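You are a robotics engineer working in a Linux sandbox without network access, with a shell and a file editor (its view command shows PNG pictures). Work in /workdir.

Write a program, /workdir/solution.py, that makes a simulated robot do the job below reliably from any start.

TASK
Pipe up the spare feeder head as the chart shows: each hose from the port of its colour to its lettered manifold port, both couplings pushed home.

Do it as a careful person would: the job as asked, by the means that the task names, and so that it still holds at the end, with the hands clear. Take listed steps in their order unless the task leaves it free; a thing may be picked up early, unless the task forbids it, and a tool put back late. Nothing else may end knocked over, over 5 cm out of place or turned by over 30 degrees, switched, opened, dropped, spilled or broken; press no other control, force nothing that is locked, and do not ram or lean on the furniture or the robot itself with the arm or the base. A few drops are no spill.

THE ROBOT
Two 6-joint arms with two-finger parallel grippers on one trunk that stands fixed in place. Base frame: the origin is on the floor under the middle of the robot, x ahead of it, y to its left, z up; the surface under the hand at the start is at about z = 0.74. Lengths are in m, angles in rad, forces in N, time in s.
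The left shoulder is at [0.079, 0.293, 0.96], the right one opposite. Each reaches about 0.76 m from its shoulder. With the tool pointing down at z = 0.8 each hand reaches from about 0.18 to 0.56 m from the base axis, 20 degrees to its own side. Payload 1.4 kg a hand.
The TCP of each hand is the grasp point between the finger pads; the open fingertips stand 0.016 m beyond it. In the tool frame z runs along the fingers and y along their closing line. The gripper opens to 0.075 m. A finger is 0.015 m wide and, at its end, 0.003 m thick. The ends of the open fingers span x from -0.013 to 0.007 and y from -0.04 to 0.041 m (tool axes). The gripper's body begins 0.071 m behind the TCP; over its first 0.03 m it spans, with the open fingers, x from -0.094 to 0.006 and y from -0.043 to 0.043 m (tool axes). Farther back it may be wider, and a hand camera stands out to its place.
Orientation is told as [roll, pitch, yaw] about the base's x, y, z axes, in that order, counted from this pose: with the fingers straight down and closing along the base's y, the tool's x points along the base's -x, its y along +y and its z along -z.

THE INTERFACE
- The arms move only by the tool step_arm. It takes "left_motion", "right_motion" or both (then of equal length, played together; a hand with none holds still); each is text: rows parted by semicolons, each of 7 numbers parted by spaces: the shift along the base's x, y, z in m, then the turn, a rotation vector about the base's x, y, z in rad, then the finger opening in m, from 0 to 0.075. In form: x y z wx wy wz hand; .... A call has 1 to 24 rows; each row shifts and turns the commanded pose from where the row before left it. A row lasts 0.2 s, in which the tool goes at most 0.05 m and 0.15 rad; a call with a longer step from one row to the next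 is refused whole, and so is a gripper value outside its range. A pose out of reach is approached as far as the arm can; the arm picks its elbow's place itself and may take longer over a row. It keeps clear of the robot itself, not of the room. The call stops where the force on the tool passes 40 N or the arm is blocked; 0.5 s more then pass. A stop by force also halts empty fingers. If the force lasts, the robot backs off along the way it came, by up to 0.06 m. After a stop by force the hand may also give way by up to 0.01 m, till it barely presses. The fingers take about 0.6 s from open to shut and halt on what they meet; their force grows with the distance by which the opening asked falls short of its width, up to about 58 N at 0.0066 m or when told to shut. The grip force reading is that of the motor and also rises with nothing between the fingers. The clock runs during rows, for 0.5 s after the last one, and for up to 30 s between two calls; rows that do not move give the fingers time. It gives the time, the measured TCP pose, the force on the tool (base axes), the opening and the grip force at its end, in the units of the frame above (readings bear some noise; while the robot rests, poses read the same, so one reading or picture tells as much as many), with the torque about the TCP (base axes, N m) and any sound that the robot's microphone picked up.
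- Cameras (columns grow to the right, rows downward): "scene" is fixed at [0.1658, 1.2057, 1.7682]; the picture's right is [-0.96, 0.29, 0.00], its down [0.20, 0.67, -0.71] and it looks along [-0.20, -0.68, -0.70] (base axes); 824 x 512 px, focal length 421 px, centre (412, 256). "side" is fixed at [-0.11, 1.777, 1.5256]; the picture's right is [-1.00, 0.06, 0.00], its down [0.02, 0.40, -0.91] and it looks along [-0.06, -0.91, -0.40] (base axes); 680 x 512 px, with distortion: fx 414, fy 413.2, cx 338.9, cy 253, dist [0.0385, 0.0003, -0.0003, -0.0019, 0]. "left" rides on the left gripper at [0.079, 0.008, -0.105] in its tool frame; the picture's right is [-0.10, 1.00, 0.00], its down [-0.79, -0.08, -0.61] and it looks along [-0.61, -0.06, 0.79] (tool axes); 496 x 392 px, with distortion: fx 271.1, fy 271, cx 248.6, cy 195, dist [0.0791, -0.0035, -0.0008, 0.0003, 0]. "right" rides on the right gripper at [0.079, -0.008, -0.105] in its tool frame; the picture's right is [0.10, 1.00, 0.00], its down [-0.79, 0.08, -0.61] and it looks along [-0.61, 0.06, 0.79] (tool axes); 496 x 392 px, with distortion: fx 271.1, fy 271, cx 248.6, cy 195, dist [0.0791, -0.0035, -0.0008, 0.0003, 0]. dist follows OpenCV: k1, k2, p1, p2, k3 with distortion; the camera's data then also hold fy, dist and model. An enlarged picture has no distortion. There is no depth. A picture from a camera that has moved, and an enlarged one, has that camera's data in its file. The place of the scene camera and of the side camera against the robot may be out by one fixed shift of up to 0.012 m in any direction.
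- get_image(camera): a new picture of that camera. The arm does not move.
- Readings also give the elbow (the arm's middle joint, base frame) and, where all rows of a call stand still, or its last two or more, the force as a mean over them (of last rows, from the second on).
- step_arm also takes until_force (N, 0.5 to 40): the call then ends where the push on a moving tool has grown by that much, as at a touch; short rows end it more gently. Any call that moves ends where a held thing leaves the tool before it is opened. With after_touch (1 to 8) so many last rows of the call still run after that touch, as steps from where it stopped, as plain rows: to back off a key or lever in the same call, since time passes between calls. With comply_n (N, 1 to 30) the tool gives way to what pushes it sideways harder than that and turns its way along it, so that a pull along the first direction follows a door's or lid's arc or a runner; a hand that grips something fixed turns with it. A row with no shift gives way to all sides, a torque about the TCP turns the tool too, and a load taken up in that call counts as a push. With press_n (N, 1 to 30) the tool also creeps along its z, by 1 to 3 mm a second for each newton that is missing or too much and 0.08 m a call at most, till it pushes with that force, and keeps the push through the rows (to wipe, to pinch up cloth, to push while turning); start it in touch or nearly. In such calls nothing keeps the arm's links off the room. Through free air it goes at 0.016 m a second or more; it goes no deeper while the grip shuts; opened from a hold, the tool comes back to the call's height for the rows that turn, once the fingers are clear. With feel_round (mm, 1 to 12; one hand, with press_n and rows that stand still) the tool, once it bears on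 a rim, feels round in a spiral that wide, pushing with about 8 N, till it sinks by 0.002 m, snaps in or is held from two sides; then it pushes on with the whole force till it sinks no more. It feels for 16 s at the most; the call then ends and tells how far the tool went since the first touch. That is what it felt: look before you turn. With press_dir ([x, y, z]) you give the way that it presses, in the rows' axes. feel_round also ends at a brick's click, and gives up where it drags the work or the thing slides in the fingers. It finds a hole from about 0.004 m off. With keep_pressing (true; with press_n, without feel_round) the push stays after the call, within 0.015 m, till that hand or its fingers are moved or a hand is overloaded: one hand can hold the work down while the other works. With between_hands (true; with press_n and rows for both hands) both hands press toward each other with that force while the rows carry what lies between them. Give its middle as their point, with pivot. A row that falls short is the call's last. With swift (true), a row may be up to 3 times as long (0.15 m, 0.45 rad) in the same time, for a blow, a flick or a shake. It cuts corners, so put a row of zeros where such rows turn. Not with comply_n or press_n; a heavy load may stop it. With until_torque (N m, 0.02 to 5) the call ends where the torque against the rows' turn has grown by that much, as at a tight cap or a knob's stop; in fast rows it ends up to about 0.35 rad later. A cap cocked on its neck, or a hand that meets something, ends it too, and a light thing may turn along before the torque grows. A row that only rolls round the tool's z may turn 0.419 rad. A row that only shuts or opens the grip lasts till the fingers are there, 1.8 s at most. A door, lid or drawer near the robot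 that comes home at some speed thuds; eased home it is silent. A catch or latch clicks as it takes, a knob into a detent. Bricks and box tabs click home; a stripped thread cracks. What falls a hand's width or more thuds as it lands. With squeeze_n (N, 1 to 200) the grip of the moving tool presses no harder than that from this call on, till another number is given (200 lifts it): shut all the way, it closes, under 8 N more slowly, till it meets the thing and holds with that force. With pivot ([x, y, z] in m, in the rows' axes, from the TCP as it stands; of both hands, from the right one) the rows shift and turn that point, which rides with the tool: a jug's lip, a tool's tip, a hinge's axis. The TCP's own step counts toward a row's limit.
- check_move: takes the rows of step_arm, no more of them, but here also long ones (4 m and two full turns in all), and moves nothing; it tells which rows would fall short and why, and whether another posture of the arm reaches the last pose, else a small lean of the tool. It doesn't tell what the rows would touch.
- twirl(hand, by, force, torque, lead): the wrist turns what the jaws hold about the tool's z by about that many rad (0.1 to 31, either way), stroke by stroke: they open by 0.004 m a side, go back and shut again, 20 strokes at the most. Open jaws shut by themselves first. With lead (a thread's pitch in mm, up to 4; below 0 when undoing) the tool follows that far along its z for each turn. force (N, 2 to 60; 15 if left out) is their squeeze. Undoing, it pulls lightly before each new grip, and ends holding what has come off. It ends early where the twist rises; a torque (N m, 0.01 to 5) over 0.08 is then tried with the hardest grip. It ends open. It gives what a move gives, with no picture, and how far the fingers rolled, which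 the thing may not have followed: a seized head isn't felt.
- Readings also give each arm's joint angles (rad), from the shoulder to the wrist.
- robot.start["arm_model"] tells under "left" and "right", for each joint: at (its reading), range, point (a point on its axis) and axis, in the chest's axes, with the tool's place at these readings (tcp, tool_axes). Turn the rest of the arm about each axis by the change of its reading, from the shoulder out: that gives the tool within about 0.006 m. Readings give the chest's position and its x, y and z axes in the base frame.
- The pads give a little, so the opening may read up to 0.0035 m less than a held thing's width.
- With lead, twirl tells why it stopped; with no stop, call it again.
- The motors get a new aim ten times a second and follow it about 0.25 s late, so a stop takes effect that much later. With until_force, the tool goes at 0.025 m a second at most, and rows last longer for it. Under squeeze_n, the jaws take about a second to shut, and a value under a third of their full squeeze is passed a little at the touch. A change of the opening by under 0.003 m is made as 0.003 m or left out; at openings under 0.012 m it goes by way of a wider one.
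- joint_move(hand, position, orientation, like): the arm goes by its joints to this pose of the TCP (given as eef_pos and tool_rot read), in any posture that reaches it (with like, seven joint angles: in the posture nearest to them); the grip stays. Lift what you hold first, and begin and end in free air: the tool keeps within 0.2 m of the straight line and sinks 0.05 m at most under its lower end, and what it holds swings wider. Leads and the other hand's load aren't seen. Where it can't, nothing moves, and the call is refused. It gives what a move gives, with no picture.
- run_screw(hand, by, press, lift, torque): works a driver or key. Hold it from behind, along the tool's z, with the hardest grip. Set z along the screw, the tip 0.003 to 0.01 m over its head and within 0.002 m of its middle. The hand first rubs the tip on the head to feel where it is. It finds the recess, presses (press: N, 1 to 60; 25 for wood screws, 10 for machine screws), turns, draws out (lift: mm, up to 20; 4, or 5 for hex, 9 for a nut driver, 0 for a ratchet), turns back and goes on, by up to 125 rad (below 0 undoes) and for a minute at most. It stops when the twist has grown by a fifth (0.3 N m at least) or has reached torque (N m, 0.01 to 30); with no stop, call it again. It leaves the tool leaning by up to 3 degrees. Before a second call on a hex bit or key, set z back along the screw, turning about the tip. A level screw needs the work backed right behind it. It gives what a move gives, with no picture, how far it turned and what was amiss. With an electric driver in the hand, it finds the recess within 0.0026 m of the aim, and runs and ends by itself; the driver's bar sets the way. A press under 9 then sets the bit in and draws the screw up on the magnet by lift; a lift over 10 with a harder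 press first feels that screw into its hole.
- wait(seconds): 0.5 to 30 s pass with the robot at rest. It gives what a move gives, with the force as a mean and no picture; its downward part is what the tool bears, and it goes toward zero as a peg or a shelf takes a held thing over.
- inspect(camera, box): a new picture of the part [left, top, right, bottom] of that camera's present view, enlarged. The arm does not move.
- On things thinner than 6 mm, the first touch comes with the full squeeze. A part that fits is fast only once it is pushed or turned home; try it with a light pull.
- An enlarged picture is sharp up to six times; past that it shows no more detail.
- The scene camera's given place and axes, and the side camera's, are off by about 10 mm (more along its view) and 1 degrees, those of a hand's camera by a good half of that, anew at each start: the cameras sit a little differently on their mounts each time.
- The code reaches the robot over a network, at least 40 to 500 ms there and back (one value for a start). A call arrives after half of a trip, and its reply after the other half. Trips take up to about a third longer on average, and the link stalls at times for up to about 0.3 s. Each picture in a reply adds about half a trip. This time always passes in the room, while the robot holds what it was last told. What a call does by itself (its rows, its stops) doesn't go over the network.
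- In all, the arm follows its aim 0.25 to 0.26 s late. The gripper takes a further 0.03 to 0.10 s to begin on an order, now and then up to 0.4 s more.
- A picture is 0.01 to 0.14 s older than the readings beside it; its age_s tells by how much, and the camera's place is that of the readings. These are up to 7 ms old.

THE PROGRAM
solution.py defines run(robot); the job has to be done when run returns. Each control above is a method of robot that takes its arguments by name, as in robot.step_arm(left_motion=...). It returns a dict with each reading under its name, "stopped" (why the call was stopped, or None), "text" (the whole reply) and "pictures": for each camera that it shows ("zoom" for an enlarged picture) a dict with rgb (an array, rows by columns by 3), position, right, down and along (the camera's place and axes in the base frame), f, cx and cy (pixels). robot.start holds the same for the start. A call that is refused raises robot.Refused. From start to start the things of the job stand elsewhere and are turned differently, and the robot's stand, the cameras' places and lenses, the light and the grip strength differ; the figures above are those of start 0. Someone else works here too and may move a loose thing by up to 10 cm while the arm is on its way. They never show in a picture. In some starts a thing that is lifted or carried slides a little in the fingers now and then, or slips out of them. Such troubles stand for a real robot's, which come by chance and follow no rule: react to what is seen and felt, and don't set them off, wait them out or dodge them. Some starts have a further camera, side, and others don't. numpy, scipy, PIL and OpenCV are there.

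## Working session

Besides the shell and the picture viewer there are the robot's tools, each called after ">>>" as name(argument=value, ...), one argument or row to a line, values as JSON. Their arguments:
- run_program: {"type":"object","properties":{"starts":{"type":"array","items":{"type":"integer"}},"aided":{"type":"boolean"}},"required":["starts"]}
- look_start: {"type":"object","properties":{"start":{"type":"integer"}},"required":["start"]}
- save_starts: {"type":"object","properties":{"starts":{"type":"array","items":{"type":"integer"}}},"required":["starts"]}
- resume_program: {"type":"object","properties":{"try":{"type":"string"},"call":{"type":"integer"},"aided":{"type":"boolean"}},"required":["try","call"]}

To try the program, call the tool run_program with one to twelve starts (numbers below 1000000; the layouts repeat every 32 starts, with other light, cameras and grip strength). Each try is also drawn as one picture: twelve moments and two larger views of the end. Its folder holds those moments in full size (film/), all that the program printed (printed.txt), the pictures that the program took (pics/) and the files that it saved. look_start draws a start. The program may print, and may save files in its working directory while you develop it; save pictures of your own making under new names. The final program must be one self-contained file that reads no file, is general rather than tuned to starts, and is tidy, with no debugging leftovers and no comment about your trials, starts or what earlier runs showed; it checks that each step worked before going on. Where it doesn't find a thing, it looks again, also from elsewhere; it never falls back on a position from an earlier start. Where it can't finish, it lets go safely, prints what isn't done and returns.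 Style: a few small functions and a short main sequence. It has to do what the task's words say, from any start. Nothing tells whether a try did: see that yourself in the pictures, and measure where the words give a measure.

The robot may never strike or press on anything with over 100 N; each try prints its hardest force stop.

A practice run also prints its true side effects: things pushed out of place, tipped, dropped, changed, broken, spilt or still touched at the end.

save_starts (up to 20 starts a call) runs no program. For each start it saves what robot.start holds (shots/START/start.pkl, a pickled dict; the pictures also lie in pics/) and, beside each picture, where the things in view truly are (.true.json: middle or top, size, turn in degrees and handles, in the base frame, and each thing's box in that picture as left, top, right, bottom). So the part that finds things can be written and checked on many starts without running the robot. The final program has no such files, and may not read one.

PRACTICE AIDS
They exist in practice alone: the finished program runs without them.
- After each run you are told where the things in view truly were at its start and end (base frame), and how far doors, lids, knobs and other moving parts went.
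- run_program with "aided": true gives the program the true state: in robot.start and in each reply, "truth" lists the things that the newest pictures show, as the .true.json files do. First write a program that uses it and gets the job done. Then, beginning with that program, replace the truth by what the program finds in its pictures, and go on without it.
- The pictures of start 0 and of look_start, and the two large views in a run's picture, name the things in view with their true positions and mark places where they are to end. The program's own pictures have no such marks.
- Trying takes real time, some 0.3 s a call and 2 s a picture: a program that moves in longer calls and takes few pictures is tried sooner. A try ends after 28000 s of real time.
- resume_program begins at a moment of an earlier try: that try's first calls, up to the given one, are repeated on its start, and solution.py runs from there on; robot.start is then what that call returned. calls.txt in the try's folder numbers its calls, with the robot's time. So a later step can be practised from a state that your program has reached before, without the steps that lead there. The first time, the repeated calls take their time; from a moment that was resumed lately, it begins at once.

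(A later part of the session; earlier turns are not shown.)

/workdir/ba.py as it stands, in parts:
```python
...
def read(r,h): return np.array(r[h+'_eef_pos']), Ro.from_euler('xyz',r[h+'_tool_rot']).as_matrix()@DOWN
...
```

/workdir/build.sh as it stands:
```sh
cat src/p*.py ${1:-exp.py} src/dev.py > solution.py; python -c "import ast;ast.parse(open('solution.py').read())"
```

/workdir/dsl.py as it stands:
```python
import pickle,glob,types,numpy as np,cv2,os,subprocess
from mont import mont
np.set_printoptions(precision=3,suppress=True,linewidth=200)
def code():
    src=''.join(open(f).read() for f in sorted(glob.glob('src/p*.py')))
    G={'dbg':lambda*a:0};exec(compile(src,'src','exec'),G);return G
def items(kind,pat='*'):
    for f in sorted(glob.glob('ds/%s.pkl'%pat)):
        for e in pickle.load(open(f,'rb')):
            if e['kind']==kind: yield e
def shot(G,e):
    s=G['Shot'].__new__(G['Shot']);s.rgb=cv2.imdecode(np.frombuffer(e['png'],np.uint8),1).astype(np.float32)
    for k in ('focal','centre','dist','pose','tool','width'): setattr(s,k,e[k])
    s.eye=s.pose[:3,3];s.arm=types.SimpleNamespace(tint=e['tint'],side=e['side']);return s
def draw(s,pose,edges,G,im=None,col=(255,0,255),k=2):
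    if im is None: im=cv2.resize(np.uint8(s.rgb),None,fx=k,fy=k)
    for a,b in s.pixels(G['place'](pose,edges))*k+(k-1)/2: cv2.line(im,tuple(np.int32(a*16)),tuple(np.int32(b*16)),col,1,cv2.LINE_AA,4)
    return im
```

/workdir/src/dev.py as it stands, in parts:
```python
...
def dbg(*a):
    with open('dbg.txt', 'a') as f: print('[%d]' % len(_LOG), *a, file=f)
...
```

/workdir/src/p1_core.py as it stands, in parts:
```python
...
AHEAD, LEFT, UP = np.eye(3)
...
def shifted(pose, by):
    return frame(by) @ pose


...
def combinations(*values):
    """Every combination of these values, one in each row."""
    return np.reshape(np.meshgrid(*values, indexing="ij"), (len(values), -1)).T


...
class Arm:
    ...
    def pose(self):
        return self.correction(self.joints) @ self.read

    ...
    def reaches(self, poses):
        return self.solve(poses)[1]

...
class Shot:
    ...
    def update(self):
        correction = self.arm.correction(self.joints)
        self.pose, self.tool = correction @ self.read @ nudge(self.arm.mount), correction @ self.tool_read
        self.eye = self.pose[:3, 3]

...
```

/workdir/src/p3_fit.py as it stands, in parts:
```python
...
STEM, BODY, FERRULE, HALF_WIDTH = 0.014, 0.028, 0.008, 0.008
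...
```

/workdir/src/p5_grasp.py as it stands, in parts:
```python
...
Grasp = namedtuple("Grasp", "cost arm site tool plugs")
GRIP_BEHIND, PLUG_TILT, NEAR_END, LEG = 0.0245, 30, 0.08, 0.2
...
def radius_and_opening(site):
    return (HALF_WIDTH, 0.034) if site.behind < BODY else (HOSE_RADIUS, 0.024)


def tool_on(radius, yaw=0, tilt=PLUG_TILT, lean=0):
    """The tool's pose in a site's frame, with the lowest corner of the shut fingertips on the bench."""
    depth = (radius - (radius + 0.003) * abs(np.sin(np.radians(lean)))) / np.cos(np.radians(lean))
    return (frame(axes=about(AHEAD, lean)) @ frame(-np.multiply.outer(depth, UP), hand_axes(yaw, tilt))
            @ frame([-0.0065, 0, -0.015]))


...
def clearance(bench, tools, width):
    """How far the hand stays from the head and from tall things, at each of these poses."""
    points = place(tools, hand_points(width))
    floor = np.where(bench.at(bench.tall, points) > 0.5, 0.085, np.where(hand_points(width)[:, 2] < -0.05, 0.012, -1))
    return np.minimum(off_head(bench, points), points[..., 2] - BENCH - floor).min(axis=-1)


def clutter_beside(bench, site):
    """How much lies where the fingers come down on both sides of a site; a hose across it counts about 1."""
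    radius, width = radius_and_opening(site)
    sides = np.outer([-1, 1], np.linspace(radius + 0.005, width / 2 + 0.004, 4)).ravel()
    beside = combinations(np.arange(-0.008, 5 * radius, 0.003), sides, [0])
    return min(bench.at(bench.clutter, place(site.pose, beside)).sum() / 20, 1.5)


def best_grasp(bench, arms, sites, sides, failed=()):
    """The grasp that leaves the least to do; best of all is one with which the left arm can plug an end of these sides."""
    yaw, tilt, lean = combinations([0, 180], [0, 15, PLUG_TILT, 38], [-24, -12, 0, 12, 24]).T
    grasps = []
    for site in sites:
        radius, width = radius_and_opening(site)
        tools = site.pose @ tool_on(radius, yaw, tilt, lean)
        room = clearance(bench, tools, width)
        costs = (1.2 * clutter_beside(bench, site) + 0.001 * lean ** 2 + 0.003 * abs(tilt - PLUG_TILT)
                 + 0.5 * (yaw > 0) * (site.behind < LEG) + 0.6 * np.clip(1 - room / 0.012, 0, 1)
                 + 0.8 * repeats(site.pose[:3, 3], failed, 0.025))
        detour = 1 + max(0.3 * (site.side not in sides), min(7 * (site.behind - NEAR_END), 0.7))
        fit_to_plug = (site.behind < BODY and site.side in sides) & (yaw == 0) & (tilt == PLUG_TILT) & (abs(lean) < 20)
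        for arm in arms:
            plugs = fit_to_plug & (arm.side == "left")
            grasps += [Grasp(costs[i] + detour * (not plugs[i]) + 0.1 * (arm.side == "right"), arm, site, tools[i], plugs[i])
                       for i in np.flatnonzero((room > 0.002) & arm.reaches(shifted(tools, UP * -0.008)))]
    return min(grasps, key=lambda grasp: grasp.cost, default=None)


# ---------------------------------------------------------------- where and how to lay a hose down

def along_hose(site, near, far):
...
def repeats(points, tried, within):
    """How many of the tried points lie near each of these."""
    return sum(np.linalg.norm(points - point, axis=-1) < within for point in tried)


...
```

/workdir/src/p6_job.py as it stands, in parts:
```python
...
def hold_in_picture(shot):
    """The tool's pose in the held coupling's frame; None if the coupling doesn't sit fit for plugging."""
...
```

View /workdir/v/b.png

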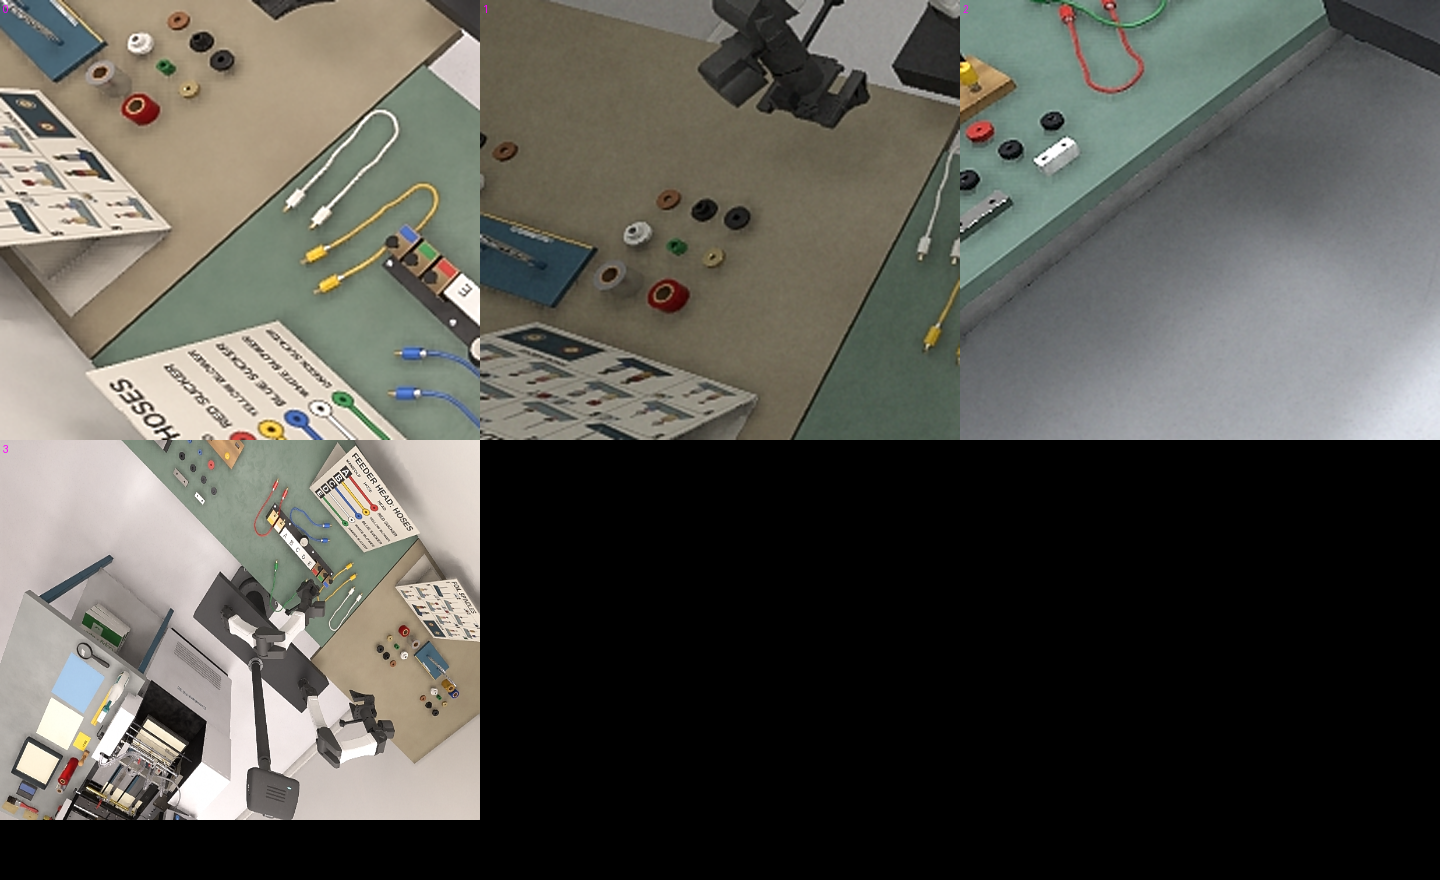

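```bash
cd /workdir && python - <<'E'
s=open('src/p5_grasp.py').read()
old=s[s.index("def best_grasp("):s.index("# ---------------------------------------------------------------- where and how to lay")]
new='''def best_grasp(bench, arms, sites, sides, failed=()):
    """The grasp that leaves the least to do; best of all is one with which the left arm can plug an end of these sides."""
    grasps = []
    for site in sites:
        radius, width = radius_and_opening(site)
        backward, skew, tilt, lean = combinations([0, 1], [0] if site.behind < BODY else [-20, 0, 20],
                                                  [0, 15, PLUG_TILT, 38], [-24, -12, 0, 12, 24]).T
        tools = site.pose @ tool_on(radius, 180 * backward + skew, tilt, lean)
        room = clearance(bench, tools, width)
        costs = (1.2 * clutter_beside(bench, site) + 0.001 * lean ** 2 + 0.01 * abs(skew) + 0.003 * abs(tilt - PLUG_TILT)
                 + 0.5 * backward * (site.behind < LEG) + 0.6 * np.clip(1 - room / 0.012, 0, 1)
                 + 0.8 * repeats(site.pose[:3, 3], failed, 0.025))
        detour = 1 + max(0.3 * (site.side not in sides), min(7 * (site.behind - NEAR_END), 0.7))
        fit_to_plug = (site.behind < BODY and site.side in sides) & (backward == 0) & (tilt == PLUG_TILT) & (abs(lean) < 20)
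        for arm in arms:
            plugs = fit_to_plug & (arm.side == "left")
            grasps += [Grasp(costs[i] + detour * (not plugs[i]) + 0.1 * (arm.side == "right"), arm, site, tools[i], plugs[i])
                       for i in np.flatnonzero((room > 0.002) & arm.reaches(shifted(tools, UP * -0.008)))]
    return min(grasps, key=lambda grasp: grasp.cost, default=None)


'''
s=s.replace(old,new)
open('src/p5_grasp.py','w').write(s)
E
sh build.sh; (time python t7.py 0) 2>&1 | grep -e "^18" -e "^30" -e "^8" -e "^4" -e real & python t7.py 1 | grep -e "^21" -e "^1 " -e "^3 "; wait; python - <<'E'
from dsl import *
import time
G=code();globals().update(G);G['dbg']=lambda*a:print(*a)
t=time.time()
for i,e in enumerate(items('sight','027_start5')):
    if i<4: print(hold_in_picture(shot(G,e)) is not None)
print(time.time()-t)
E
```

```text
1 r:P w:r1.1/24/l0 y:r1.1/24/l0 b:l1.6/72/l24 g:P
3 r:l1.8/72/l11 w:r1.1/24/l0 y:r1.3/54/l12 b:l1.3/54/l12 g:l1.2/90/l12
21 r:P w:r1.1/24/l0 y:r1.1/24/l0 b:l1.5/54/l11 g:P
4 r:P w:r1.1/24/l0 y:r1.2/90/l0 b:l1.6/24/l24 g:l1.0/72/l0
8 r:P w:r1.1/24/l0 y:l1.7/234/l0 b:l1.6/54/l24 g:l1.1/90/l0
18 r:P w:r1.1/24/l0 y:r1.1/24/l0 b:l1.7/54/l0 g:P
30 r:P w:l1.0/72/l0 y:r1.7/54/l11 b:l1.5/72/l0 g:l1.0/54/l0
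real	1m21.182s
sight fit 0.70 hold [ 1.8  0.2 -0.8  0.3 -0.4 -0. ]
True
sight fit 0.69 hold [ 6.1  0.2 -1.   0.2 -0.9  0.7]
True
sight fit 0.69 hold [ 6.2  0.2 -1.  -0.2 -0.9  0.4]
True
sight fit 0.69 hold [ 6.3  0.2 -0.7 -0.1 -0.9  0.3]
True
4.583140134811401
```

>>> run_program(
  starts=[0,1,3,7,8,14,15,18,19,22,26,30],
  aided=true,
)

```text
start 0: the program ran to its end; ended at 1747 s after 700 calls; force stops 0; side effects: green hose a is still touched; picture: runs/028_start0/film.png
truly, at the start (base frame, m): green hose middle [0.326, 0.572, 0.744]; green coupling middle [0.452, 0.591, 0.748], turned -95.0 degrees; green coupling middle [0.447, 0.531, 0.748], turned -95.0 degrees; red hose middle [0.51, 0.415, 0.744]; red coupling middle [0.629, 0.417, 0.748], turned -92.0 degrees; red coupling middle [0.628, 0.357, 0.748], turned -92.0 degrees; blue hose middle [0.667, 0.249, 0.744]; blue coupling middle [0.695, 0.124, 0.748], turned 179.0 degrees; blue coupling middle [0.635, 0.125, 0.748], turned 179.0 degrees; yellow hose middle [0.525, -0.094, 0.747]; yellow coupling middle [0.64, -0.045, 0.748], turned -123.0 degrees; yellow coupling middle [0.607, -0.096, 0.749], turned -123.0 degrees; white hose middle [0.567, -0.11, 0.752]; white coupling middle [0.68, -0.112, 0.748], turned -106.0 degrees; white coupling middle [0.663, -0.17, 0.748], turned -106.0 degrees; end cone middle [0.483, -0.605, 0.751], turned -90.0 degrees
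truly, at the end (base frame, m): green hose middle [0.316, 0.04, 0.754]; green coupling middle [0.455, 0.082, 0.78], turned -90.0 degrees; green coupling middle [0.403, -0.077, 0.748], turned -126.0 degrees; red hose middle [0.36, 0.16, 0.761]; red coupling middle [0.467, 0.262, 0.78], turned -89.0 degrees; red coupling middle [0.467, 0.033, 0.78], turned -92.0 degrees; blue hose middle [0.356, 0.057, 0.764]; blue coupling middle [0.467, 0.172, 0.78], turned -90.0 degrees; blue coupling middle [0.467, -0.057, 0.78], turned -90.0 degrees; yellow hose middle [0.366, 0.248, 0.767]; yellow coupling middle [0.467, 0.357, 0.78], turned -90.0 degrees; yellow coupling middle [0.467, 0.218, 0.78], turned -91.0 degrees; white hose middle [0.373, 0.169, 0.757]; white coupling middle [0.467, 0.128, 0.78], turned 89.0 degrees; white coupling middle [0.394, 0.132, 0.749], turned 15.0 degrees; end cone middle [0.483, -0.605, 0.751], turned -90.0 degrees
^^^^^^^^^^^^^^^^^^^^^^^^^^^^^^^^^^^^^^^^^^^^^^^^^^^^^^^^^^^^^^^^^^^^^^^^^^^^^^^^^^^^^^
  File "solution.py", line 997, in go
    aim = aims[-1] if arm.play(rows) else change(start, arm.read)
                      ~~~~~~~~^^^^^^
  File "solution.py", line 169, in play
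    self.take(self.robot.step_arm(**{self.side + "_motion": text}, **options))
              ~~~~~~~~~~~~~~~~~~~^^^^^^^^^^^^^^^^^^^^^^^^^^^^^^^^^^^^^^^^^^^^
  File "solution.py", line 1371, in call
    if len(_LOG) >= _CAP: raise RuntimeError('dev cap')
                          ^^^^^^^^^^^^^^^^^^^^^^^^^^^^^
RuntimeError: dev cap

start 1: the program ran to its end; ended at 1443 s after 700 calls; force stops 1, the hardest at 40 N; side effects: none; picture: runs/028_start1/film.png
truly, at the start (base frame, m): green hose middle [0.449, 0.487, 0.744]; green coupling middle [0.545, 0.571, 0.748], turned -63.0 degrees; green coupling middle [0.573, 0.518, 0.748], turned -63.0 degrees; red hose middle [0.528, 0.528, 0.752]; red coupling middle [0.646, 0.506, 0.748], turned -107.0 degrees; red coupling middle [0.629, 0.448, 0.748], turned -106.0 degrees; blue hose middle [0.646, 0.142, 0.744]; blue coupling middle [0.652, 0.014, 0.748], turned 169.0 degrees; blue coupling middle [0.593, 0.026, 0.748], turned 169.0 degrees; yellow hose middle [0.489, -0.157, 0.744]; yellow coupling middle [0.612, -0.122, 0.748], turned -88.0 degrees; yellow coupling middle [0.614, -0.182, 0.748], turned -88.0 degrees; white hose middle [0.323, -0.264, 0.744]; white coupling middle [0.447, -0.234, 0.748], turned -90.0 degrees; white coupling middle [0.447, -0.294, 0.748], turned -90.0 degrees; jogger pad middle [0.323, 0.685, 0.751], turned 0.0 degrees
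truly, at the end (base frame, m): green hose middle [0.341, 0.016, 0.77]; green coupling middle [0.457, 0.05, 0.756], turned -90.0 degrees; green coupling middle [0.467, -0.012, 0.78], turned -90.0 degrees; red hose middle [0.359, 0.157, 0.762]; red coupling middle [0.467, 0.262, 0.78], turned -89.0 degrees; red coupling middle [0.467, 0.033, 0.78], turned -90.0 degrees; blue hose middle [0.356, 0.058, 0.763]; blue coupling middle [0.467, 0.172, 0.78], turned -89.0 degrees; blue coupling middle [0.467, -0.057, 0.78], turned -91.0 degrees; yellow hose middle [0.346, 0.286, 0.765]; yellow coupling middle [0.466, 0.358, 0.78], turned -90.0 degrees; yellow coupling middle [0.467, 0.218, 0.78], turned -90.0 degrees; white hose middle [0.35, 0.22, 0.761]; white coupling middle [0.466, 0.312, 0.78], turned -89.0 degrees; white coupling middle [0.467, 0.128, 0.78], turned -90.0 degrees; hose chart middle [0.797, 0.087, 0.873], turned -87.0 degrees
^^^
  File "solution.py", line 181, in move
    return self.play(rows[:-1] + [rows[-1] * part for part in (0.55, 0.27, 0.12, 0.06, 0)])
           ~~~~~~~~~^^^^^^^^^^^^^^^^^^^^^^^^^^^^^^^^^^^^^^^^^^^^^^^^^^^^^^^^^^^^^^^^^^^^^^^
  File "solution.py", line 169, in play
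    self.take(self.robot.step_arm(**{self.side + "_motion": text}, **options))
              ~~~~~~~~~~~~~~~~~~~^^^^^^^^^^^^^^^^^^^^^^^^^^^^^^^^^^^^^^^^^^^^
  File "solution.py", line 1371, in call
    if len(_LOG) >= _CAP: raise RuntimeError('dev cap')
                          ^^^^^^^^^^^^^^^^^^^^^^^^^^^^^
RuntimeError: dev cap

start 3: the program ran to its end; ended at 1546 s after 700 calls; force stops 0; side effects: yellow hose b is still touched; picture: runs/028_start3/film.png
truly, at the start (base frame, m): green hose middle [0.549, 0.568, 0.744]; green coupling middle [0.676, 0.539, 0.748], turned -121.0 degrees; green coupling middle [0.645, 0.488, 0.748], turned -121.0 degrees; red hose middle [0.56, 0.391, 0.744]; red coupling middle [0.632, 0.388, 0.748], turned -51.0 degrees; red coupling middle [0.67, 0.342, 0.748], turned -51.0 degrees; blue hose middle [0.594, 0.135, 0.744]; blue coupling middle [0.646, 0.023, 0.748], turned -163.0 degrees; blue coupling middle [0.589, 0.005, 0.748], turned -163.0 degrees; yellow hose middle [0.478, -0.099, 0.744]; yellow coupling middle [0.612, -0.104, 0.748], turned -125.0 degrees; yellow coupling middle [0.577, -0.153, 0.748], turned -125.0 degrees; white hose middle [0.376, -0.245, 0.744]; white coupling middle [0.501, -0.219, 0.748], turned -92.0 degrees; white coupling middle [0.499, -0.279, 0.748], turned -92.0 degrees; end cone middle [0.483, -0.605, 0.751], turned -90.0 degrees
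truly, at the end (base frame, m): green hose middle [0.55, 0.567, 0.744]; green coupling middle [0.676, 0.539, 0.748], turned -121.0 degrees; green coupling middle [0.647, 0.487, 0.748], turned -121.0 degrees; red hose middle [0.401, 0.173, 0.771]; red coupling middle [0.468, 0.304, 0.755], turned -2.0 degrees; red coupling middle [0.466, 0.032, 0.78], turned -90.0 degrees; blue hose middle [0.591, 0.137, 0.744]; blue coupling middle [0.646, 0.023, 0.748], turned -163.0 degrees; blue coupling middle [0.568, 0.005, 0.748], turned -170.0 degrees; yellow hose middle [0.349, 0.308, 0.767]; yellow coupling middle [0.467, 0.217, 0.78], turned 90.0 degrees; yellow coupling middle [0.462, 0.357, 0.78], turned 91.0 degrees; white hose middle [0.351, 0.219, 0.76]; white coupling middle [0.467, 0.312, 0.78], turned -89.0 degrees; white coupling middle [0.467, 0.128, 0.78], turned -90.0 degrees; thumb nut middle [0.388, 0.646, 0.748], turned -90.0 degrees
^^^^^^^^^^^^^^^^^^^^^^^^^^^^^^^^^^^^^^^^^^^^^^^^^^^^^^^^^^^^^^^^^^^^^^^^^^^^^^^^^^^^^^
  File "solution.py", line 997, in go
    aim = aims[-1] if arm.play(rows) else change(start, arm.read)
                      ~~~~~~~~^^^^^^
  File "solution.py", line 169, in play
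    self.take(self.robot.step_arm(**{self.side + "_motion": text}, **options))
              ~~~~~~~~~~~~~~~~~~~^^^^^^^^^^^^^^^^^^^^^^^^^^^^^^^^^^^^^^^^^^^^
  File "solution.py", line 1371, in call
    if len(_LOG) >= _CAP: raise RuntimeError('dev cap')
                          ^^^^^^^^^^^^^^^^^^^^^^^^^^^^^
RuntimeError: dev cap

start 7: the program ran to its end; ended at 1187 s after 538 calls; force stops 0; side effects: none; picture: runs/028_start7/film.png
truly, at the start (base frame, m): green hose middle [0.553, 0.518, 0.744]; green coupling middle [0.68, 0.536, 0.748], turned -96.0 degrees; green coupling middle [0.674, 0.476, 0.748], turned -96.0 degrees; red hose middle [0.495, 0.376, 0.779]; red coupling middle [0.564, 0.463, 0.75], turned -34.0 degrees; red coupling middle [0.603, 0.397, 0.75], turned -37.0 degrees; blue hose middle [0.605, 0.194, 0.744]; blue coupling middle [0.664, 0.081, 0.748], turned -166.0 degrees; blue coupling middle [0.605, 0.067, 0.748], turned -166.0 degrees; yellow hose middle [0.517, -0.11, 0.744]; yellow coupling middle [0.621, -0.032, 0.748], turned -88.0 degrees; yellow coupling middle [0.623, -0.092, 0.748], turned -88.0 degrees; white hose middle [0.328, -0.261, 0.744]; white coupling middle [0.448, -0.219, 0.748], turned -84.0 degrees; white coupling middle [0.454, -0.278, 0.748], turned -84.0 degrees; end cone middle [0.483, -0.605, 0.751], turned -90.0 degrees
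truly, at the end (base frame, m): green hose middle [0.344, 0.034, 0.766]; green coupling middle [0.467, 0.083, 0.781], turned -90.0 degrees; green coupling middle [0.467, -0.012, 0.78], turned -90.0 degrees; red hose middle [0.385, 0.144, 0.774]; red coupling middle [0.467, 0.033, 0.78], turned -87.0 degrees; red coupling middle [0.467, 0.262, 0.78], turned 46.0 degrees; blue hose middle [0.356, 0.062, 0.762]; blue coupling middle [0.467, -0.057, 0.78], turned -90.0 degrees; yellow hose middle [0.357, 0.261, 0.763]; yellow coupling middle [0.467, 0.358, 0.78], turned -90.0 degrees; yellow coupling middle [0.467, 0.218, 0.78], turned -90.0 degrees; white hose middle [0.35, 0.222, 0.761]; white coupling middle [0.467, 0.313, 0.78], turned -90.0 degrees; white coupling middle [0.467, 0.128, 0.78], turned -90.0 degrees; jogger pad middle [0.323, 0.685, 0.751], turned 0.0 degrees; thumb nut middle [0.388, 0.646, 0.748], turned -90.0 degrees
All five hoses are piped up.

start 8: the program ran to its end; ended at 1490 s after 700 calls; force stops 4, the hardest at 50 N; side effects: none; picture: runs/028_start8/film.png
truly, at the start (base frame, m): green hose middle [0.542, 0.553, 0.744]; green coupling middle [0.669, 0.565, 0.748], turned -98.0 degrees; green coupling middle [0.66, 0.506, 0.748], turned -98.0 degrees; red hose middle [0.55, 0.438, 0.744]; red coupling middle [0.676, 0.46, 0.748], turned -94.0 degrees; red coupling middle [0.671, 0.4, 0.748], turned -94.0 degrees; blue hose middle [0.636, 0.181, 0.744]; blue coupling middle [0.644, 0.054, 0.748], turned 170.0 degrees; blue coupling middle [0.585, 0.064, 0.748], turned 170.0 degrees; yellow hose middle [0.537, -0.086, 0.749]; yellow coupling middle [0.637, -0.005, 0.748], turned -99.0 degrees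; yellow coupling middle [0.628, -0.064, 0.748], turned -99.0 degrees; white hose middle [0.543, -0.241, 0.744]; white coupling middle [0.669, -0.216, 0.748], turned -93.0 degrees; white coupling middle [0.666, -0.276, 0.748], turned -93.0 degrees; end cone middle [0.483, -0.605, 0.751], turned -90.0 degrees
truly, at the end (base frame, m): green hose middle [0.311, 0.07, 0.756]; green coupling middle [0.467, 0.083, 0.78], turned -90.0 degrees; green coupling middle [0.327, -0.078, 0.749], turned -155.0 degrees; red hose middle [0.357, 0.147, 0.758]; red coupling middle [0.466, 0.262, 0.779], turned -89.0 degrees; red coupling middle [0.467, 0.033, 0.779], turned -91.0 degrees; blue hose middle [0.356, 0.058, 0.764]; blue coupling middle [0.467, 0.172, 0.78], turned -89.0 degrees; blue coupling middle [0.467, -0.057, 0.78], turned -90.0 degrees; yellow hose middle [0.345, 0.354, 0.758]; yellow coupling middle [0.406, 0.23, 0.752], turned 81.0 degrees; yellow coupling middle [0.463, 0.357, 0.779], turned 91.0 degrees; white hose middle [0.351, 0.22, 0.76]; white coupling middle [0.467, 0.312, 0.78], turned -89.0 degrees; white coupling middle [0.467, 0.128, 0.78], turned -91.0 degrees; end cone middle [0.483, -0.605, 0.751], turned -90.0 degrees
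1020, in grip
    arm.set_grip(0.0, squeeze_n=squeeze)
    ~~~~~~~~~~~~^^^^^^^^^^^^^^^^^^^^^^^^
  File "solution.py", line 197, in set_grip
    self.play([np.zeros(6)] * 2, **options)
    ~~~~~~~~~^^^^^^^^^^^^^^^^^^^^^^^^^^^^^^
  File "solution.py", line 169, in play
    self.take(self.robot.step_arm(**{self.side + "_motion": text}, **options))
              ~~~~~~~~~~~~~~~~~~~^^^^^^^^^^^^^^^^^^^^^^^^^^^^^^^^^^^^^^^^^^^^
  File "solution.py", line 1371, in call
    if len(_LOG) >= _CAP: raise RuntimeError('dev cap')
                          ^^^^^^^^^^^^^^^^^^^^^^^^^^^^^
RuntimeError: dev cap

start 14: the program ran to its end; ended at 1593 s after 700 calls; force stops 0; side effects: none; picture: runs/028_start14/film.png
truly, at the start (base frame, m): green hose middle [0.402, 0.536, 0.744]; green coupling middle [0.525, 0.569, 0.748], turned -89.0 degrees; green coupling middle [0.526, 0.509, 0.748], turned -89.0 degrees; red hose middle [0.295, 0.355, 0.744]; red coupling middle [0.423, 0.363, 0.748], turned -100.0 degrees; red coupling middle [0.412, 0.304, 0.748], turned -100.0 degrees; blue hose middle [0.625, 0.292, 0.744]; blue coupling middle [0.651, 0.168, 0.748], turned 178.0 degrees; blue coupling middle [0.591, 0.169, 0.748], turned 178.0 degrees; yellow hose middle [0.34, -0.167, 0.744]; yellow coupling middle [0.442, -0.09, 0.748], turned -67.0 degrees; yellow coupling middle [0.465, -0.145, 0.748], turned -67.0 degrees; white hose middle [0.569, -0.218, 0.744]; white coupling middle [0.673, -0.144, 0.748], turned -68.0 degrees; white coupling middle [0.695, -0.199, 0.748], turned -68.0 degrees; end cone middle [0.483, -0.605, 0.751], turned -90.0 degrees
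truly, at the end (base frame, m): green hose middle [0.309, 0.03, 0.755]; green coupling middle [0.325, 0.193, 0.751], turned -20.0 degrees; green coupling middle [0.467, -0.012, 0.78], turned -90.0 degrees; red hose middle [0.363, -0.092, 0.745]; red coupling middle [0.463, -0.17, 0.748], turned -157.0 degrees; red coupling middle [0.419, -0.204, 0.748], turned -133.0 degrees; blue hose middle [0.357, 0.054, 0.761]; blue coupling middle [0.467, 0.172, 0.78], turned -89.0 degrees; blue coupling middle [0.467, -0.057, 0.78], turned -90.0 degrees; yellow hose middle [0.347, 0.288, 0.762]; yellow coupling middle [0.467, 0.357, 0.78], turned -89.0 degrees; yellow coupling middle [0.467, 0.218, 0.78], turned -90.0 degrees; white hose middle [0.352, 0.219, 0.758]; white coupling middle [0.467, 0.312, 0.78], turned -89.0 degrees; white coupling middle [0.467, 0.128, 0.78], turned -90.0 degrees; jogger pad middle [0.323, 0.685, 0.751], turned 0.0 degrees
^^^
  File "solution.py", line 181, in move
    return self.play(rows[:-1] + [rows[-1] * part for part in (0.55, 0.27, 0.12, 0.06, 0)])
           ~~~~~~~~~^^^^^^^^^^^^^^^^^^^^^^^^^^^^^^^^^^^^^^^^^^^^^^^^^^^^^^^^^^^^^^^^^^^^^^^
  File "solution.py", line 169, in play
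    self.take(self.robot.step_arm(**{self.side + "_motion": text}, **options))
              ~~~~~~~~~~~~~~~~~~~^^^^^^^^^^^^^^^^^^^^^^^^^^^^^^^^^^^^^^^^^^^^
  File "solution.py", line 1371, in call
    if len(_LOG) >= _CAP: raise RuntimeError('dev cap')
                          ^^^^^^^^^^^^^^^^^^^^^^^^^^^^^
RuntimeError: dev cap

start 15: the program ran to its end; ended at 1524 s after 700 calls; force stops 0; side effects: yellow hose b is still touched; picture: runs/028_start15/film.png
truly, at the start (base frame, m): green hose middle [0.545, 0.533, 0.744]; green coupling middle [0.666, 0.575, 0.748], turned -84.0 degrees; green coupling middle [0.672, 0.516, 0.748], turned -84.0 degrees; red hose middle [0.54, 0.387, 0.747]; red coupling middle [0.62, 0.357, 0.748], turned -80.0 degrees; red coupling middle [0.63, 0.298, 0.748], turned -81.0 degrees; blue hose middle [0.605, 0.183, 0.744]; blue coupling middle [0.642, 0.061, 0.748], turned -177.0 degrees; blue coupling middle [0.582, 0.057, 0.748], turned -177.0 degrees; yellow hose middle [0.512, -0.07, 0.781]; yellow coupling middle [0.615, -0.016, 0.749], turned -87.0 degrees; yellow coupling middle [0.625, -0.078, 0.751], turned -83.0 degrees; white hose middle [0.429, -0.205, 0.744]; white coupling middle [0.544, -0.15, 0.748], turned -78.0 degrees; white coupling middle [0.557, -0.208, 0.748], turned -78.0 degrees; jogger pad middle [0.323, 0.685, 0.751], turned 0.0 degrees
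truly, at the end (base frame, m): green hose middle [0.545, 0.533, 0.744]; green coupling middle [0.666, 0.575, 0.748], turned -84.0 degrees; green coupling middle [0.672, 0.516, 0.748], turned -84.0 degrees; red hose middle [0.444, 0.117, 0.759]; red coupling middle [0.466, 0.263, 0.779], turned 90.0 degrees; red coupling middle [0.467, 0.033, 0.78], turned 90.0 degrees; blue hose middle [0.605, 0.183, 0.744]; blue coupling middle [0.642, 0.061, 0.748], turned -177.0 degrees; blue coupling middle [0.582, 0.057, 0.748], turned -177.0 degrees; yellow hose middle [0.308, 0.314, 0.757]; yellow coupling middle [0.402, 0.453, 0.751], turned -39.0 degrees; yellow coupling middle [0.416, 0.216, 0.782], turned -100.0 degrees; white hose middle [0.324, 0.137, 0.753]; white coupling middle [0.389, 0.256, 0.748], turned -46.0 degrees; white coupling middle [0.467, 0.128, 0.78], turned -91.0 degrees; end cone middle [0.483, -0.605, 0.751], turned -90.0 degrees
  shot = arm.zoom(place(port, -AHEAD * 0.05), 66)
  File "solution.py", line 215, in zoom
    return self.look([int(v) for v in (*spot - half, *spot + half)])
           ~~~~~~~~~^^^^^^^^^^^^^^^^^^^^^^^^^^^^^^^^^^^^^^^^^^^^^^^^
  File "solution.py", line 206, in look
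    return Shot(self, self.robot.inspect(camera=self.side, box=box)["pictures"]["zoom"])
                      ~~~~~~~~~~~~~~~~~~^^^^^^^^^^^^^^^^^^^^^^^^^^^
  File "solution.py", line 1371, in call
    if len(_LOG) >= _CAP: raise RuntimeError('dev cap')
                          ^^^^^^^^^^^^^^^^^^^^^^^^^^^^^
RuntimeError: dev cap

start 18: the program ran to its end; ended at 1603 s after 700 calls; force stops 2, the hardest at 40 N; side effects: none; picture: runs/028_start18/film.png
truly, at the start (base frame, m): green hose middle [0.32, 0.558, 0.744]; green coupling middle [0.446, 0.576, 0.748], turned -95.0 degrees; green coupling middle [0.44, 0.516, 0.748], turned -95.0 degrees; red hose middle [0.488, 0.375, 0.76]; red coupling middle [0.602, 0.421, 0.749], turned -82.0 degrees; red coupling middle [0.61, 0.363, 0.749], turned -80.0 degrees; blue hose middle [0.594, 0.197, 0.744]; blue coupling middle [0.663, 0.105, 0.748], turned -140.0 degrees; blue coupling middle [0.617, 0.067, 0.748], turned -140.0 degrees; yellow hose middle [0.498, -0.122, 0.744]; yellow coupling middle [0.629, -0.12, 0.748], turned -108.0 degrees; yellow coupling middle [0.61, -0.177, 0.748], turned -108.0 degrees; white hose middle [0.445, -0.269, 0.744]; white coupling middle [0.563, -0.223, 0.748], turned -82.0 degrees; white coupling middle [0.571, -0.282, 0.748], turned -82.0 degrees; end cone middle [0.483, -0.605, 0.751], turned -90.0 degrees
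truly, at the end (base frame, m): green hose middle [0.307, 0.054, 0.765]; green coupling middle [0.467, 0.083, 0.78], turned -90.0 degrees; green coupling middle [0.317, -0.105, 0.749], turned -162.0 degrees; red hose middle [0.355, 0.144, 0.772]; red coupling middle [0.466, 0.262, 0.779], turned -88.0 degrees; red coupling middle [0.467, 0.033, 0.78], turned -91.0 degrees; blue hose middle [0.357, 0.07, 0.774]; blue coupling middle [0.467, 0.172, 0.78], turned -89.0 degrees; blue coupling middle [0.466, -0.057, 0.779], turned -91.0 degrees; yellow hose middle [0.336, 0.226, 0.766]; yellow coupling middle [0.466, 0.357, 0.78], turned 91.0 degrees; yellow coupling middle [0.181, 0.152, 0.686], turned -175.0 degrees; white hose middle [0.349, 0.227, 0.775]; white coupling middle [0.467, 0.312, 0.78], turned -89.0 degrees; white coupling middle [0.467, 0.128, 0.78], turned -91.0 degrees; end cone middle [0.483, -0.605, 0.751], turned -90.0 degrees
p(arm, squeeze) < most):
        ~~~~~~~~~^^^^^^^^^^^
  File "solution.py", line 1036, in feel_down
    arm.play([np.r_[UP * -0.002, 0, 0, 0]] * 10, until_force=5)
    ~~~~~~~~^^^^^^^^^^^^^^^^^^^^^^^^^^^^^^^^^^^^^^^^^^^^^^^^^^^
  File "solution.py", line 169, in play
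    self.take(self.robot.step_arm(**{self.side + "_motion": text}, **options))
              ~~~~~~~~~~~~~~~~~~~^^^^^^^^^^^^^^^^^^^^^^^^^^^^^^^^^^^^^^^^^^^^
  File "solution.py", line 1371, in call
    if len(_LOG) >= _CAP: raise RuntimeError('dev cap')
                          ^^^^^^^^^^^^^^^^^^^^^^^^^^^^^
RuntimeError: dev cap

start 19: the program ran to its end; ended at 1570 s after 700 calls; force stops 2, the hardest at 43 N; side effects: none; picture: runs/028_start19/film.png
truly, at the start (base frame, m): green hose middle [0.521, 0.469, 0.744]; green coupling middle [0.612, 0.558, 0.748], turned -60.0 degrees; green coupling middle [0.643, 0.506, 0.748], turned -60.0 degrees; red hose middle [0.482, 0.374, 0.761]; red coupling middle [0.594, 0.422, 0.749], turned -78.0 degrees; red coupling middle [0.607, 0.363, 0.749], turned -77.0 degrees; blue hose middle [0.596, 0.218, 0.744]; blue coupling middle [0.642, 0.1, 0.748], turned -172.0 degrees; blue coupling middle [0.583, 0.091, 0.748], turned -172.0 degrees; yellow hose middle [0.417, -0.115, 0.744]; yellow coupling middle [0.544, -0.125, 0.748], turned -108.0 degrees; yellow coupling middle [0.525, -0.182, 0.748], turned -108.0 degrees; white hose middle [0.491, -0.248, 0.744]; white coupling middle [0.603, -0.186, 0.748], turned -75.0 degrees; white coupling middle [0.618, -0.244, 0.748], turned -75.0 degrees; jogger pad middle [0.323, 0.685, 0.751], turned 0.0 degrees
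truly, at the end (base frame, m): green hose middle [0.345, 0.038, 0.763]; green coupling middle [0.467, 0.082, 0.78], turned -90.0 degrees; green coupling middle [0.467, -0.013, 0.78], turned -90.0 degrees; red hose middle [0.357, 0.134, 0.765]; red coupling middle [0.467, 0.262, 0.78], turned -89.0 degrees; red coupling middle [0.464, 0.033, 0.779], turned -90.0 degrees; blue hose middle [0.356, 0.051, 0.765]; blue coupling middle [0.467, 0.172, 0.78], turned -89.0 degrees; blue coupling middle [0.465, -0.057, 0.78], turned -92.0 degrees; yellow hose middle [0.346, 0.284, 0.78]; yellow coupling middle [0.467, 0.217, 0.78], turned 91.0 degrees; yellow coupling middle [0.467, 0.357, 0.78], turned 91.0 degrees; white hose middle [0.35, 0.218, 0.768]; white coupling middle [0.467, 0.312, 0.78], turned -89.0 degrees; white coupling middle [0.467, 0.128, 0.78], turned -90.0 degrees; hose chart middle [0.803, 0.084, 0.873], turned -83.0 degrees
^^^
  File "solution.py", line 181, in move
    return self.play(rows[:-1] + [rows[-1] * part for part in (0.55, 0.27, 0.12, 0.06, 0)])
           ~~~~~~~~~^^^^^^^^^^^^^^^^^^^^^^^^^^^^^^^^^^^^^^^^^^^^^^^^^^^^^^^^^^^^^^^^^^^^^^^
  File "solution.py", line 169, in play
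    self.take(self.robot.step_arm(**{self.side + "_motion": text}, **options))
              ~~~~~~~~~~~~~~~~~~~^^^^^^^^^^^^^^^^^^^^^^^^^^^^^^^^^^^^^^^^^^^^
  File "solution.py", line 1371, in call
    if len(_LOG) >= _CAP: raise RuntimeError('dev cap')
                          ^^^^^^^^^^^^^^^^^^^^^^^^^^^^^
RuntimeError: dev cap

start 22: the program ran to its end; ended at 1554 s after 700 calls; force stops 0; side effects: white hose b is still touched; picture: runs/028_start22/film.png
truly, at the start (base frame, m): green hose middle [0.57, 0.576, 0.744]; green coupling middle [0.7, 0.553, 0.748], turned -123.0 degrees; green coupling middle [0.667, 0.502, 0.748], turned -123.0 degrees; red hose middle [0.513, 0.398, 0.749]; red coupling middle [0.611, 0.375, 0.749], turned -87.0 degrees; red coupling middle [0.612, 0.311, 0.749], turned -90.0 degrees; blue hose middle [0.613, 0.239, 0.744]; blue coupling middle [0.661, 0.121, 0.748], turned -172.0 degrees; blue coupling middle [0.602, 0.112, 0.748], turned -172.0 degrees; yellow hose middle [0.535, -0.129, 0.744]; yellow coupling middle [0.635, -0.044, 0.748], turned -62.0 degrees; yellow coupling middle [0.653, -0.095, 0.748], turned -58.0 degrees; white hose middle [0.608, -0.277, 0.746]; white coupling middle [0.714, -0.216, 0.748], turned 127.0 degrees; white coupling middle [0.722, -0.247, 0.751], turned 96.0 degrees; jogger pad middle [0.323, 0.685, 0.751], turned 0.0 degrees
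truly, at the end (base frame, m): green hose middle [0.346, 0.02, 0.762]; green coupling middle [0.467, 0.083, 0.78], turned -90.0 degrees; green coupling middle [0.467, -0.012, 0.78], turned -90.0 degrees; red hose middle [0.368, 0.17, 0.762]; red coupling middle [0.466, 0.262, 0.78], turned -88.0 degrees; red coupling middle [0.467, 0.033, 0.78], turned -91.0 degrees; blue hose middle [0.356, 0.056, 0.76]; blue coupling middle [0.467, 0.172, 0.78], turned -89.0 degrees; blue coupling middle [0.467, -0.057, 0.78], turned -91.0 degrees; yellow hose middle [0.346, 0.287, 0.762]; yellow coupling middle [0.467, 0.357, 0.78], turned -89.0 degrees; yellow coupling middle [0.467, 0.218, 0.78], turned -91.0 degrees; white hose middle [0.327, 0.186, 0.766]; white coupling middle [0.442, 0.061, 0.76], turned 70.0 degrees; white coupling middle [0.42, 0.312, 0.779], turned 90.0 degrees; thumb nut middle [0.388, 0.646, 0.748], turned -90.0 degrees
^^^
  File "solution.py", line 181, in move
    return self.play(rows[:-1] + [rows[-1] * part for part in (0.55, 0.27, 0.12, 0.06, 0)])
           ~~~~~~~~~^^^^^^^^^^^^^^^^^^^^^^^^^^^^^^^^^^^^^^^^^^^^^^^^^^^^^^^^^^^^^^^^^^^^^^^
  File "solution.py", line 169, in play
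    self.take(self.robot.step_arm(**{self.side + "_motion": text}, **options))
              ~~~~~~~~~~~~~~~~~~~^^^^^^^^^^^^^^^^^^^^^^^^^^^^^^^^^^^^^^^^^^^^
  File "solution.py", line 1371, in call
    if len(_LOG) >= _CAP: raise RuntimeError('dev cap')
                          ^^^^^^^^^^^^^^^^^^^^^^^^^^^^^
RuntimeError: dev cap

start 26: the program ran to its end; ended at 1439 s after 580 calls; force stops 0; side effects: none; picture: runs/028_start26/film.png
truly, at the start (base frame, m): green hose middle [0.594, 0.549, 0.75]; green coupling middle [0.715, 0.582, 0.748], turned -87.0 degrees; green coupling middle [0.718, 0.522, 0.748], turned -87.0 degrees; red hose middle [0.46, 0.619, 0.744]; red coupling middle [0.584, 0.59, 0.748], turned -117.0 degrees; red coupling middle [0.557, 0.537, 0.748], turned -117.0 degrees; blue hose middle [0.649, 0.253, 0.744]; blue coupling middle [0.696, 0.134, 0.748], turned -172.0 degrees; blue coupling middle [0.636, 0.126, 0.748], turned -172.0 degrees; yellow hose middle [0.518, -0.011, 0.744]; yellow coupling middle [0.645, 0.014, 0.748], turned -95.0 degrees; yellow coupling middle [0.64, -0.046, 0.748], turned -95.0 degrees; white hose middle [0.408, -0.117, 0.744]; white coupling middle [0.535, -0.108, 0.748], turned -100.0 degrees; white coupling middle [0.525, -0.167, 0.748], turned -100.0 degrees; end cone middle [0.533, -0.505, 0.751], turned -90.0 degrees
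truly, at the end (base frame, m): green hose middle [0.396, 0.139, 0.765]; green coupling middle [0.517, 0.182, 0.78], turned -90.0 degrees; green coupling middle [0.517, 0.087, 0.78], turned -90.0 degrees; red hose middle [0.407, 0.249, 0.76]; red coupling middle [0.517, 0.362, 0.78], turned -89.0 degrees; red coupling middle [0.517, 0.132, 0.78], turned -90.0 degrees; blue hose middle [0.407, 0.16, 0.764]; blue coupling middle [0.517, 0.272, 0.78], turned -89.0 degrees; blue coupling middle [0.517, 0.043, 0.78], turned -90.0 degrees; yellow hose middle [0.397, 0.383, 0.762]; yellow coupling middle [0.517, 0.457, 0.78], turned -89.0 degrees; yellow coupling middle [0.517, 0.317, 0.78], turned -89.0 degrees; white hose middle [0.401, 0.32, 0.761]; white coupling middle [0.517, 0.412, 0.78], turned -89.0 degrees; white coupling middle [0.517, 0.227, 0.78], turned -90.0 degrees; end cone middle [0.533, -0.505, 0.751], turned -90.0 degrees
All five hoses are piped up.

start 30: the program ran to its end; ended at 1414 s after 644 calls; force stops 4, the hardest at 41 N; side effects: none; picture: runs/028_start30/film.png
truly, at the start (base frame, m): green hose middle [0.539, 0.528, 0.749]; green coupling middle [0.649, 0.583, 0.748], turned -72.0 degrees; green coupling middle [0.668, 0.526, 0.748], turned -72.0 degrees; red hose middle [0.452, 0.614, 0.744]; red coupling middle [0.576, 0.587, 0.748], turned -116.0 degrees; red coupling middle [0.55, 0.533, 0.748], turned -116.0 degrees; blue hose middle [0.589, 0.272, 0.744]; blue coupling middle [0.652, 0.179, 0.748], turned -140.0 degrees; blue coupling middle [0.606, 0.141, 0.748], turned -141.0 degrees; yellow hose middle [0.527, 0.043, 0.77]; yellow coupling middle [0.645, 0.055, 0.749], turned -103.0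 degrees; yellow coupling middle [0.639, -0.009, 0.751], turned -102.0 degrees; white hose middle [0.403, -0.097, 0.744]; white coupling middle [0.529, -0.115, 0.748], turned -112.0 degrees; white coupling middle [0.507, -0.171, 0.748], turned -112.0 degrees; end cone middle [0.483, -0.505, 0.751], turned -90.0 degrees
truly, at the end (base frame, m): green hose middle [0.346, 0.145, 0.765]; green coupling middle [0.467, 0.182, 0.78], turned -90.0 degrees; green coupling middle [0.467, 0.087, 0.78], turned -90.0 degrees; red hose middle [0.357, 0.249, 0.76]; red coupling middle [0.467, 0.362, 0.78], turned -89.0 degrees; red coupling middle [0.467, 0.133, 0.78], turned -90.0 degrees; blue hose middle [0.358, 0.169, 0.764]; blue coupling middle [0.467, 0.272, 0.78], turned -89.0 degrees; blue coupling middle [0.467, 0.043, 0.78], turned -90.0 degrees; yellow hose middle [0.347, 0.402, 0.783]; yellow coupling middle [0.467, 0.457, 0.78], turned -90.0 degrees; yellow coupling middle [0.467, 0.317, 0.78], turned -90.0 degrees; white hose middle [0.35, 0.32, 0.761]; white coupling middle [0.467, 0.412, 0.78], turned -90.0 degrees; white coupling middle [0.467, 0.227, 0.78], turned -90.0 degrees; end cone middle [0.483, -0.505, 0.751], turned -90.0 degrees
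All five hoses are piped up.
```

```bash
cd /workdir; mkdir -p old/v3 && cp src/*.py old/v3/; cat > sm.py <<'E'
"""one-line-per-colour event summary"""
import sys,re,glob
for d in sorted(glob.glob('runs/%s_start*'%sys.argv[1]),key=lambda d:int(d.split('start')[1])):
    if len(sys.argv)>2 and d.split('start')[1] not in sys.argv[2:]: continue
    out='';col=None;last=''
    for l in open(d+'/dbg.txt'):
        m=re.match(r'\[(\d+)\] (\w+)(.*)',l)
        if not m: continue
        n,k,r=m.groups()
        if k=='find':
            c=r.split()[0]
            if c!=col: out+='\n  %s@%s '%(c[0].upper(),n);col=c
            m=re.search(r' ([LR]) c\S+ s0\.(\d+)',r)
            out+=' '+('?' if not m else 'P' if 'PLUG' in r else m[1].lower()+str(int(m[2])))
        elif k=='close' and 'None' in r: out+='~'
        elif k=='bad': out+='x'
        elif k=='sight': out+='.'
        elif k=='push' and 'True' in r: out+='*'
        elif k=='set': out+='v' if 'True' in r[:12] else 'V'
        elif k=='unplugged': out+=' U'
        elif k=='secured':
            if col!='s': out+='\n  S@%s '%n;col='s'
            out+=r.split()[0]+('' if 'True' in r else '!')
        elif k=='real': out+='  end@%s%s'%(n,r)
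    print(d[5:],out)
E
python sm.py 028
```

```text
028_start0 
  R@53  l54v P.v P.* P.*
  W@145  r25v P.v r54~ l90v r54v P.* l72~ ? ? ? Uv P.* P.*
  Y@329  r144v l54v l108v l25v P.* P......v P..*
  B@529  l72v l54x l90v P.* Pv P.*
  G@638  l25v l72v l54v P.  end@700 5295 cpu 137
028_start1 
  R@51  P.* P.*
  W@109  r25v l90v P.v r25v P.* l72~ P~ P~ P.v P.*
  Y@262  r72v P.v P.* P.*
  B@360  l72~ l90v P.* P~ l72v P.*
  G@454  l54v P.* P.*
  S@532 01234567!89
  R@595  ? ? l72V ? l72v P.*
  S@659 0123456!  end@700 4140 cpu 102
028_start3 
  R@51  l270v P.* ? ? ? UV ? ? l108~ l90x l198v P.....v P.v l54v P.* ? ? ? Uv P.* ? ? ? Uv P.*
  W@356  r25v P.v P..* ? ? ? Uv P.* ? l54~ ? P~ ? ? l54v ? ? P..*
  Y@553  l144v l54v P.v P.v P..* P..  end@700 4892 cpu 132
028_start7 
  R@51  l72v P.* P~ P.*
  W@127  r54v P.v P.v P.* l72v ? P.*
  Y@257  l252v P.* P.*
  B@326  l54v P.* P.*
  G@398  l90v P.* P.*
  S@474 0123456789  end@538 3531 cpu 81
028_start8 
  R@51  P.* P.*
  W@109  r25v P.v P.* P..v P....*
  Y@265  r162v P.v P.v P.v P..v P~ P.* P.v l54v P.v l54v l54v Uv P..V
  B@522  l72v P.* l54v P.v P.*
  G@620  l72v P.* P.v P.v P  end@700 4749 cpu 134
028_start14 
  R@51  P.* P.*
  W@106  r72v l72v P.v P.* l54v P.*
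  Y@224  P.* P..*
  B@291  l72v P.* P..*
  G@371  P.* P~ ? ? P.v P.v P.v P.*
  S@486 012!3456789
  R@549  ? l54x l54x l54x l54v P.v Uv P.v P.v P.v l90v P  end@700 4599 cpu 120
028_start15 
  R@53  l144v P..* l72v P.*
  W@147  r90v l54v P.v P.v P.v P..* P.v P......v P......v P......v Px Uv P.* P......v
  Y@645  ? r72v P.v P  end@700 4572 cpu 128
028_start18 
  R@53  l90v Pv P.* P.*
  W@140  r25v P.v P.v P.* P.*
  Y@257  r25v P.v P.v P.v P.* l72x P.v ? l54v l54v l72v UV ? P.v P.v P.*
  B@516  l72v l54v P.v P.v P.* P.*
  G@647  P.* P.v P  end@700 4936 cpu 139
028_start19 
  R@53  l90v P.* P.*
  W@125  r90v Pv P.* P.*
  Y@214  l90v P.v l90v l54v P.v P.* P...*
  B@386  P.* ? ? P~ ? ? l54v ? ? P~ ? ? l54~ ? ? ? UV l54v P.v P.* P.*
  G@570  l25v P.* l72v ? P.*
  S@658 0123456  end@700 4432 cpu 124
028_start22 
  R@51  l144v P.* P.*
  W@119  r72v l72v l72v l108x P.v P.v P.* P~ l72x P.v P~ P~ Uv P.*
  Y@319  r25v P.* P.*
  B@389  P.* P.v P..*
  G@472  l72v P.* P.v P.*
  S@563 012346789
  W@621  l72~ l54v l54v P.v P.v Uv P.  end@700 4520 cpu 119
028_start26 
  R@51  P.v P.* P..*
  W@138  l72v P.* P..*
  Y@218  l198v Px l54v l25v l54x l72v P.* P.*
  B@353  l72V P.* P.v P.*
  G@438  l108v P.* P.*
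  S@516 0123456789  end@580 3944 cpu 90
028_start30 
  R@53  P.* ? ? ? UV ? l90v P.* P.*
  W@166  Pv P.* P.*
  Y@236  r54v P.* P.v P.v P.v P.v P.v UV ? P.v P.* P.*
  B@438  l72v P.* l54v P.*
  G@519  P.* P.*
  S@580 0123456789  end@644 3978 cpu 100
```

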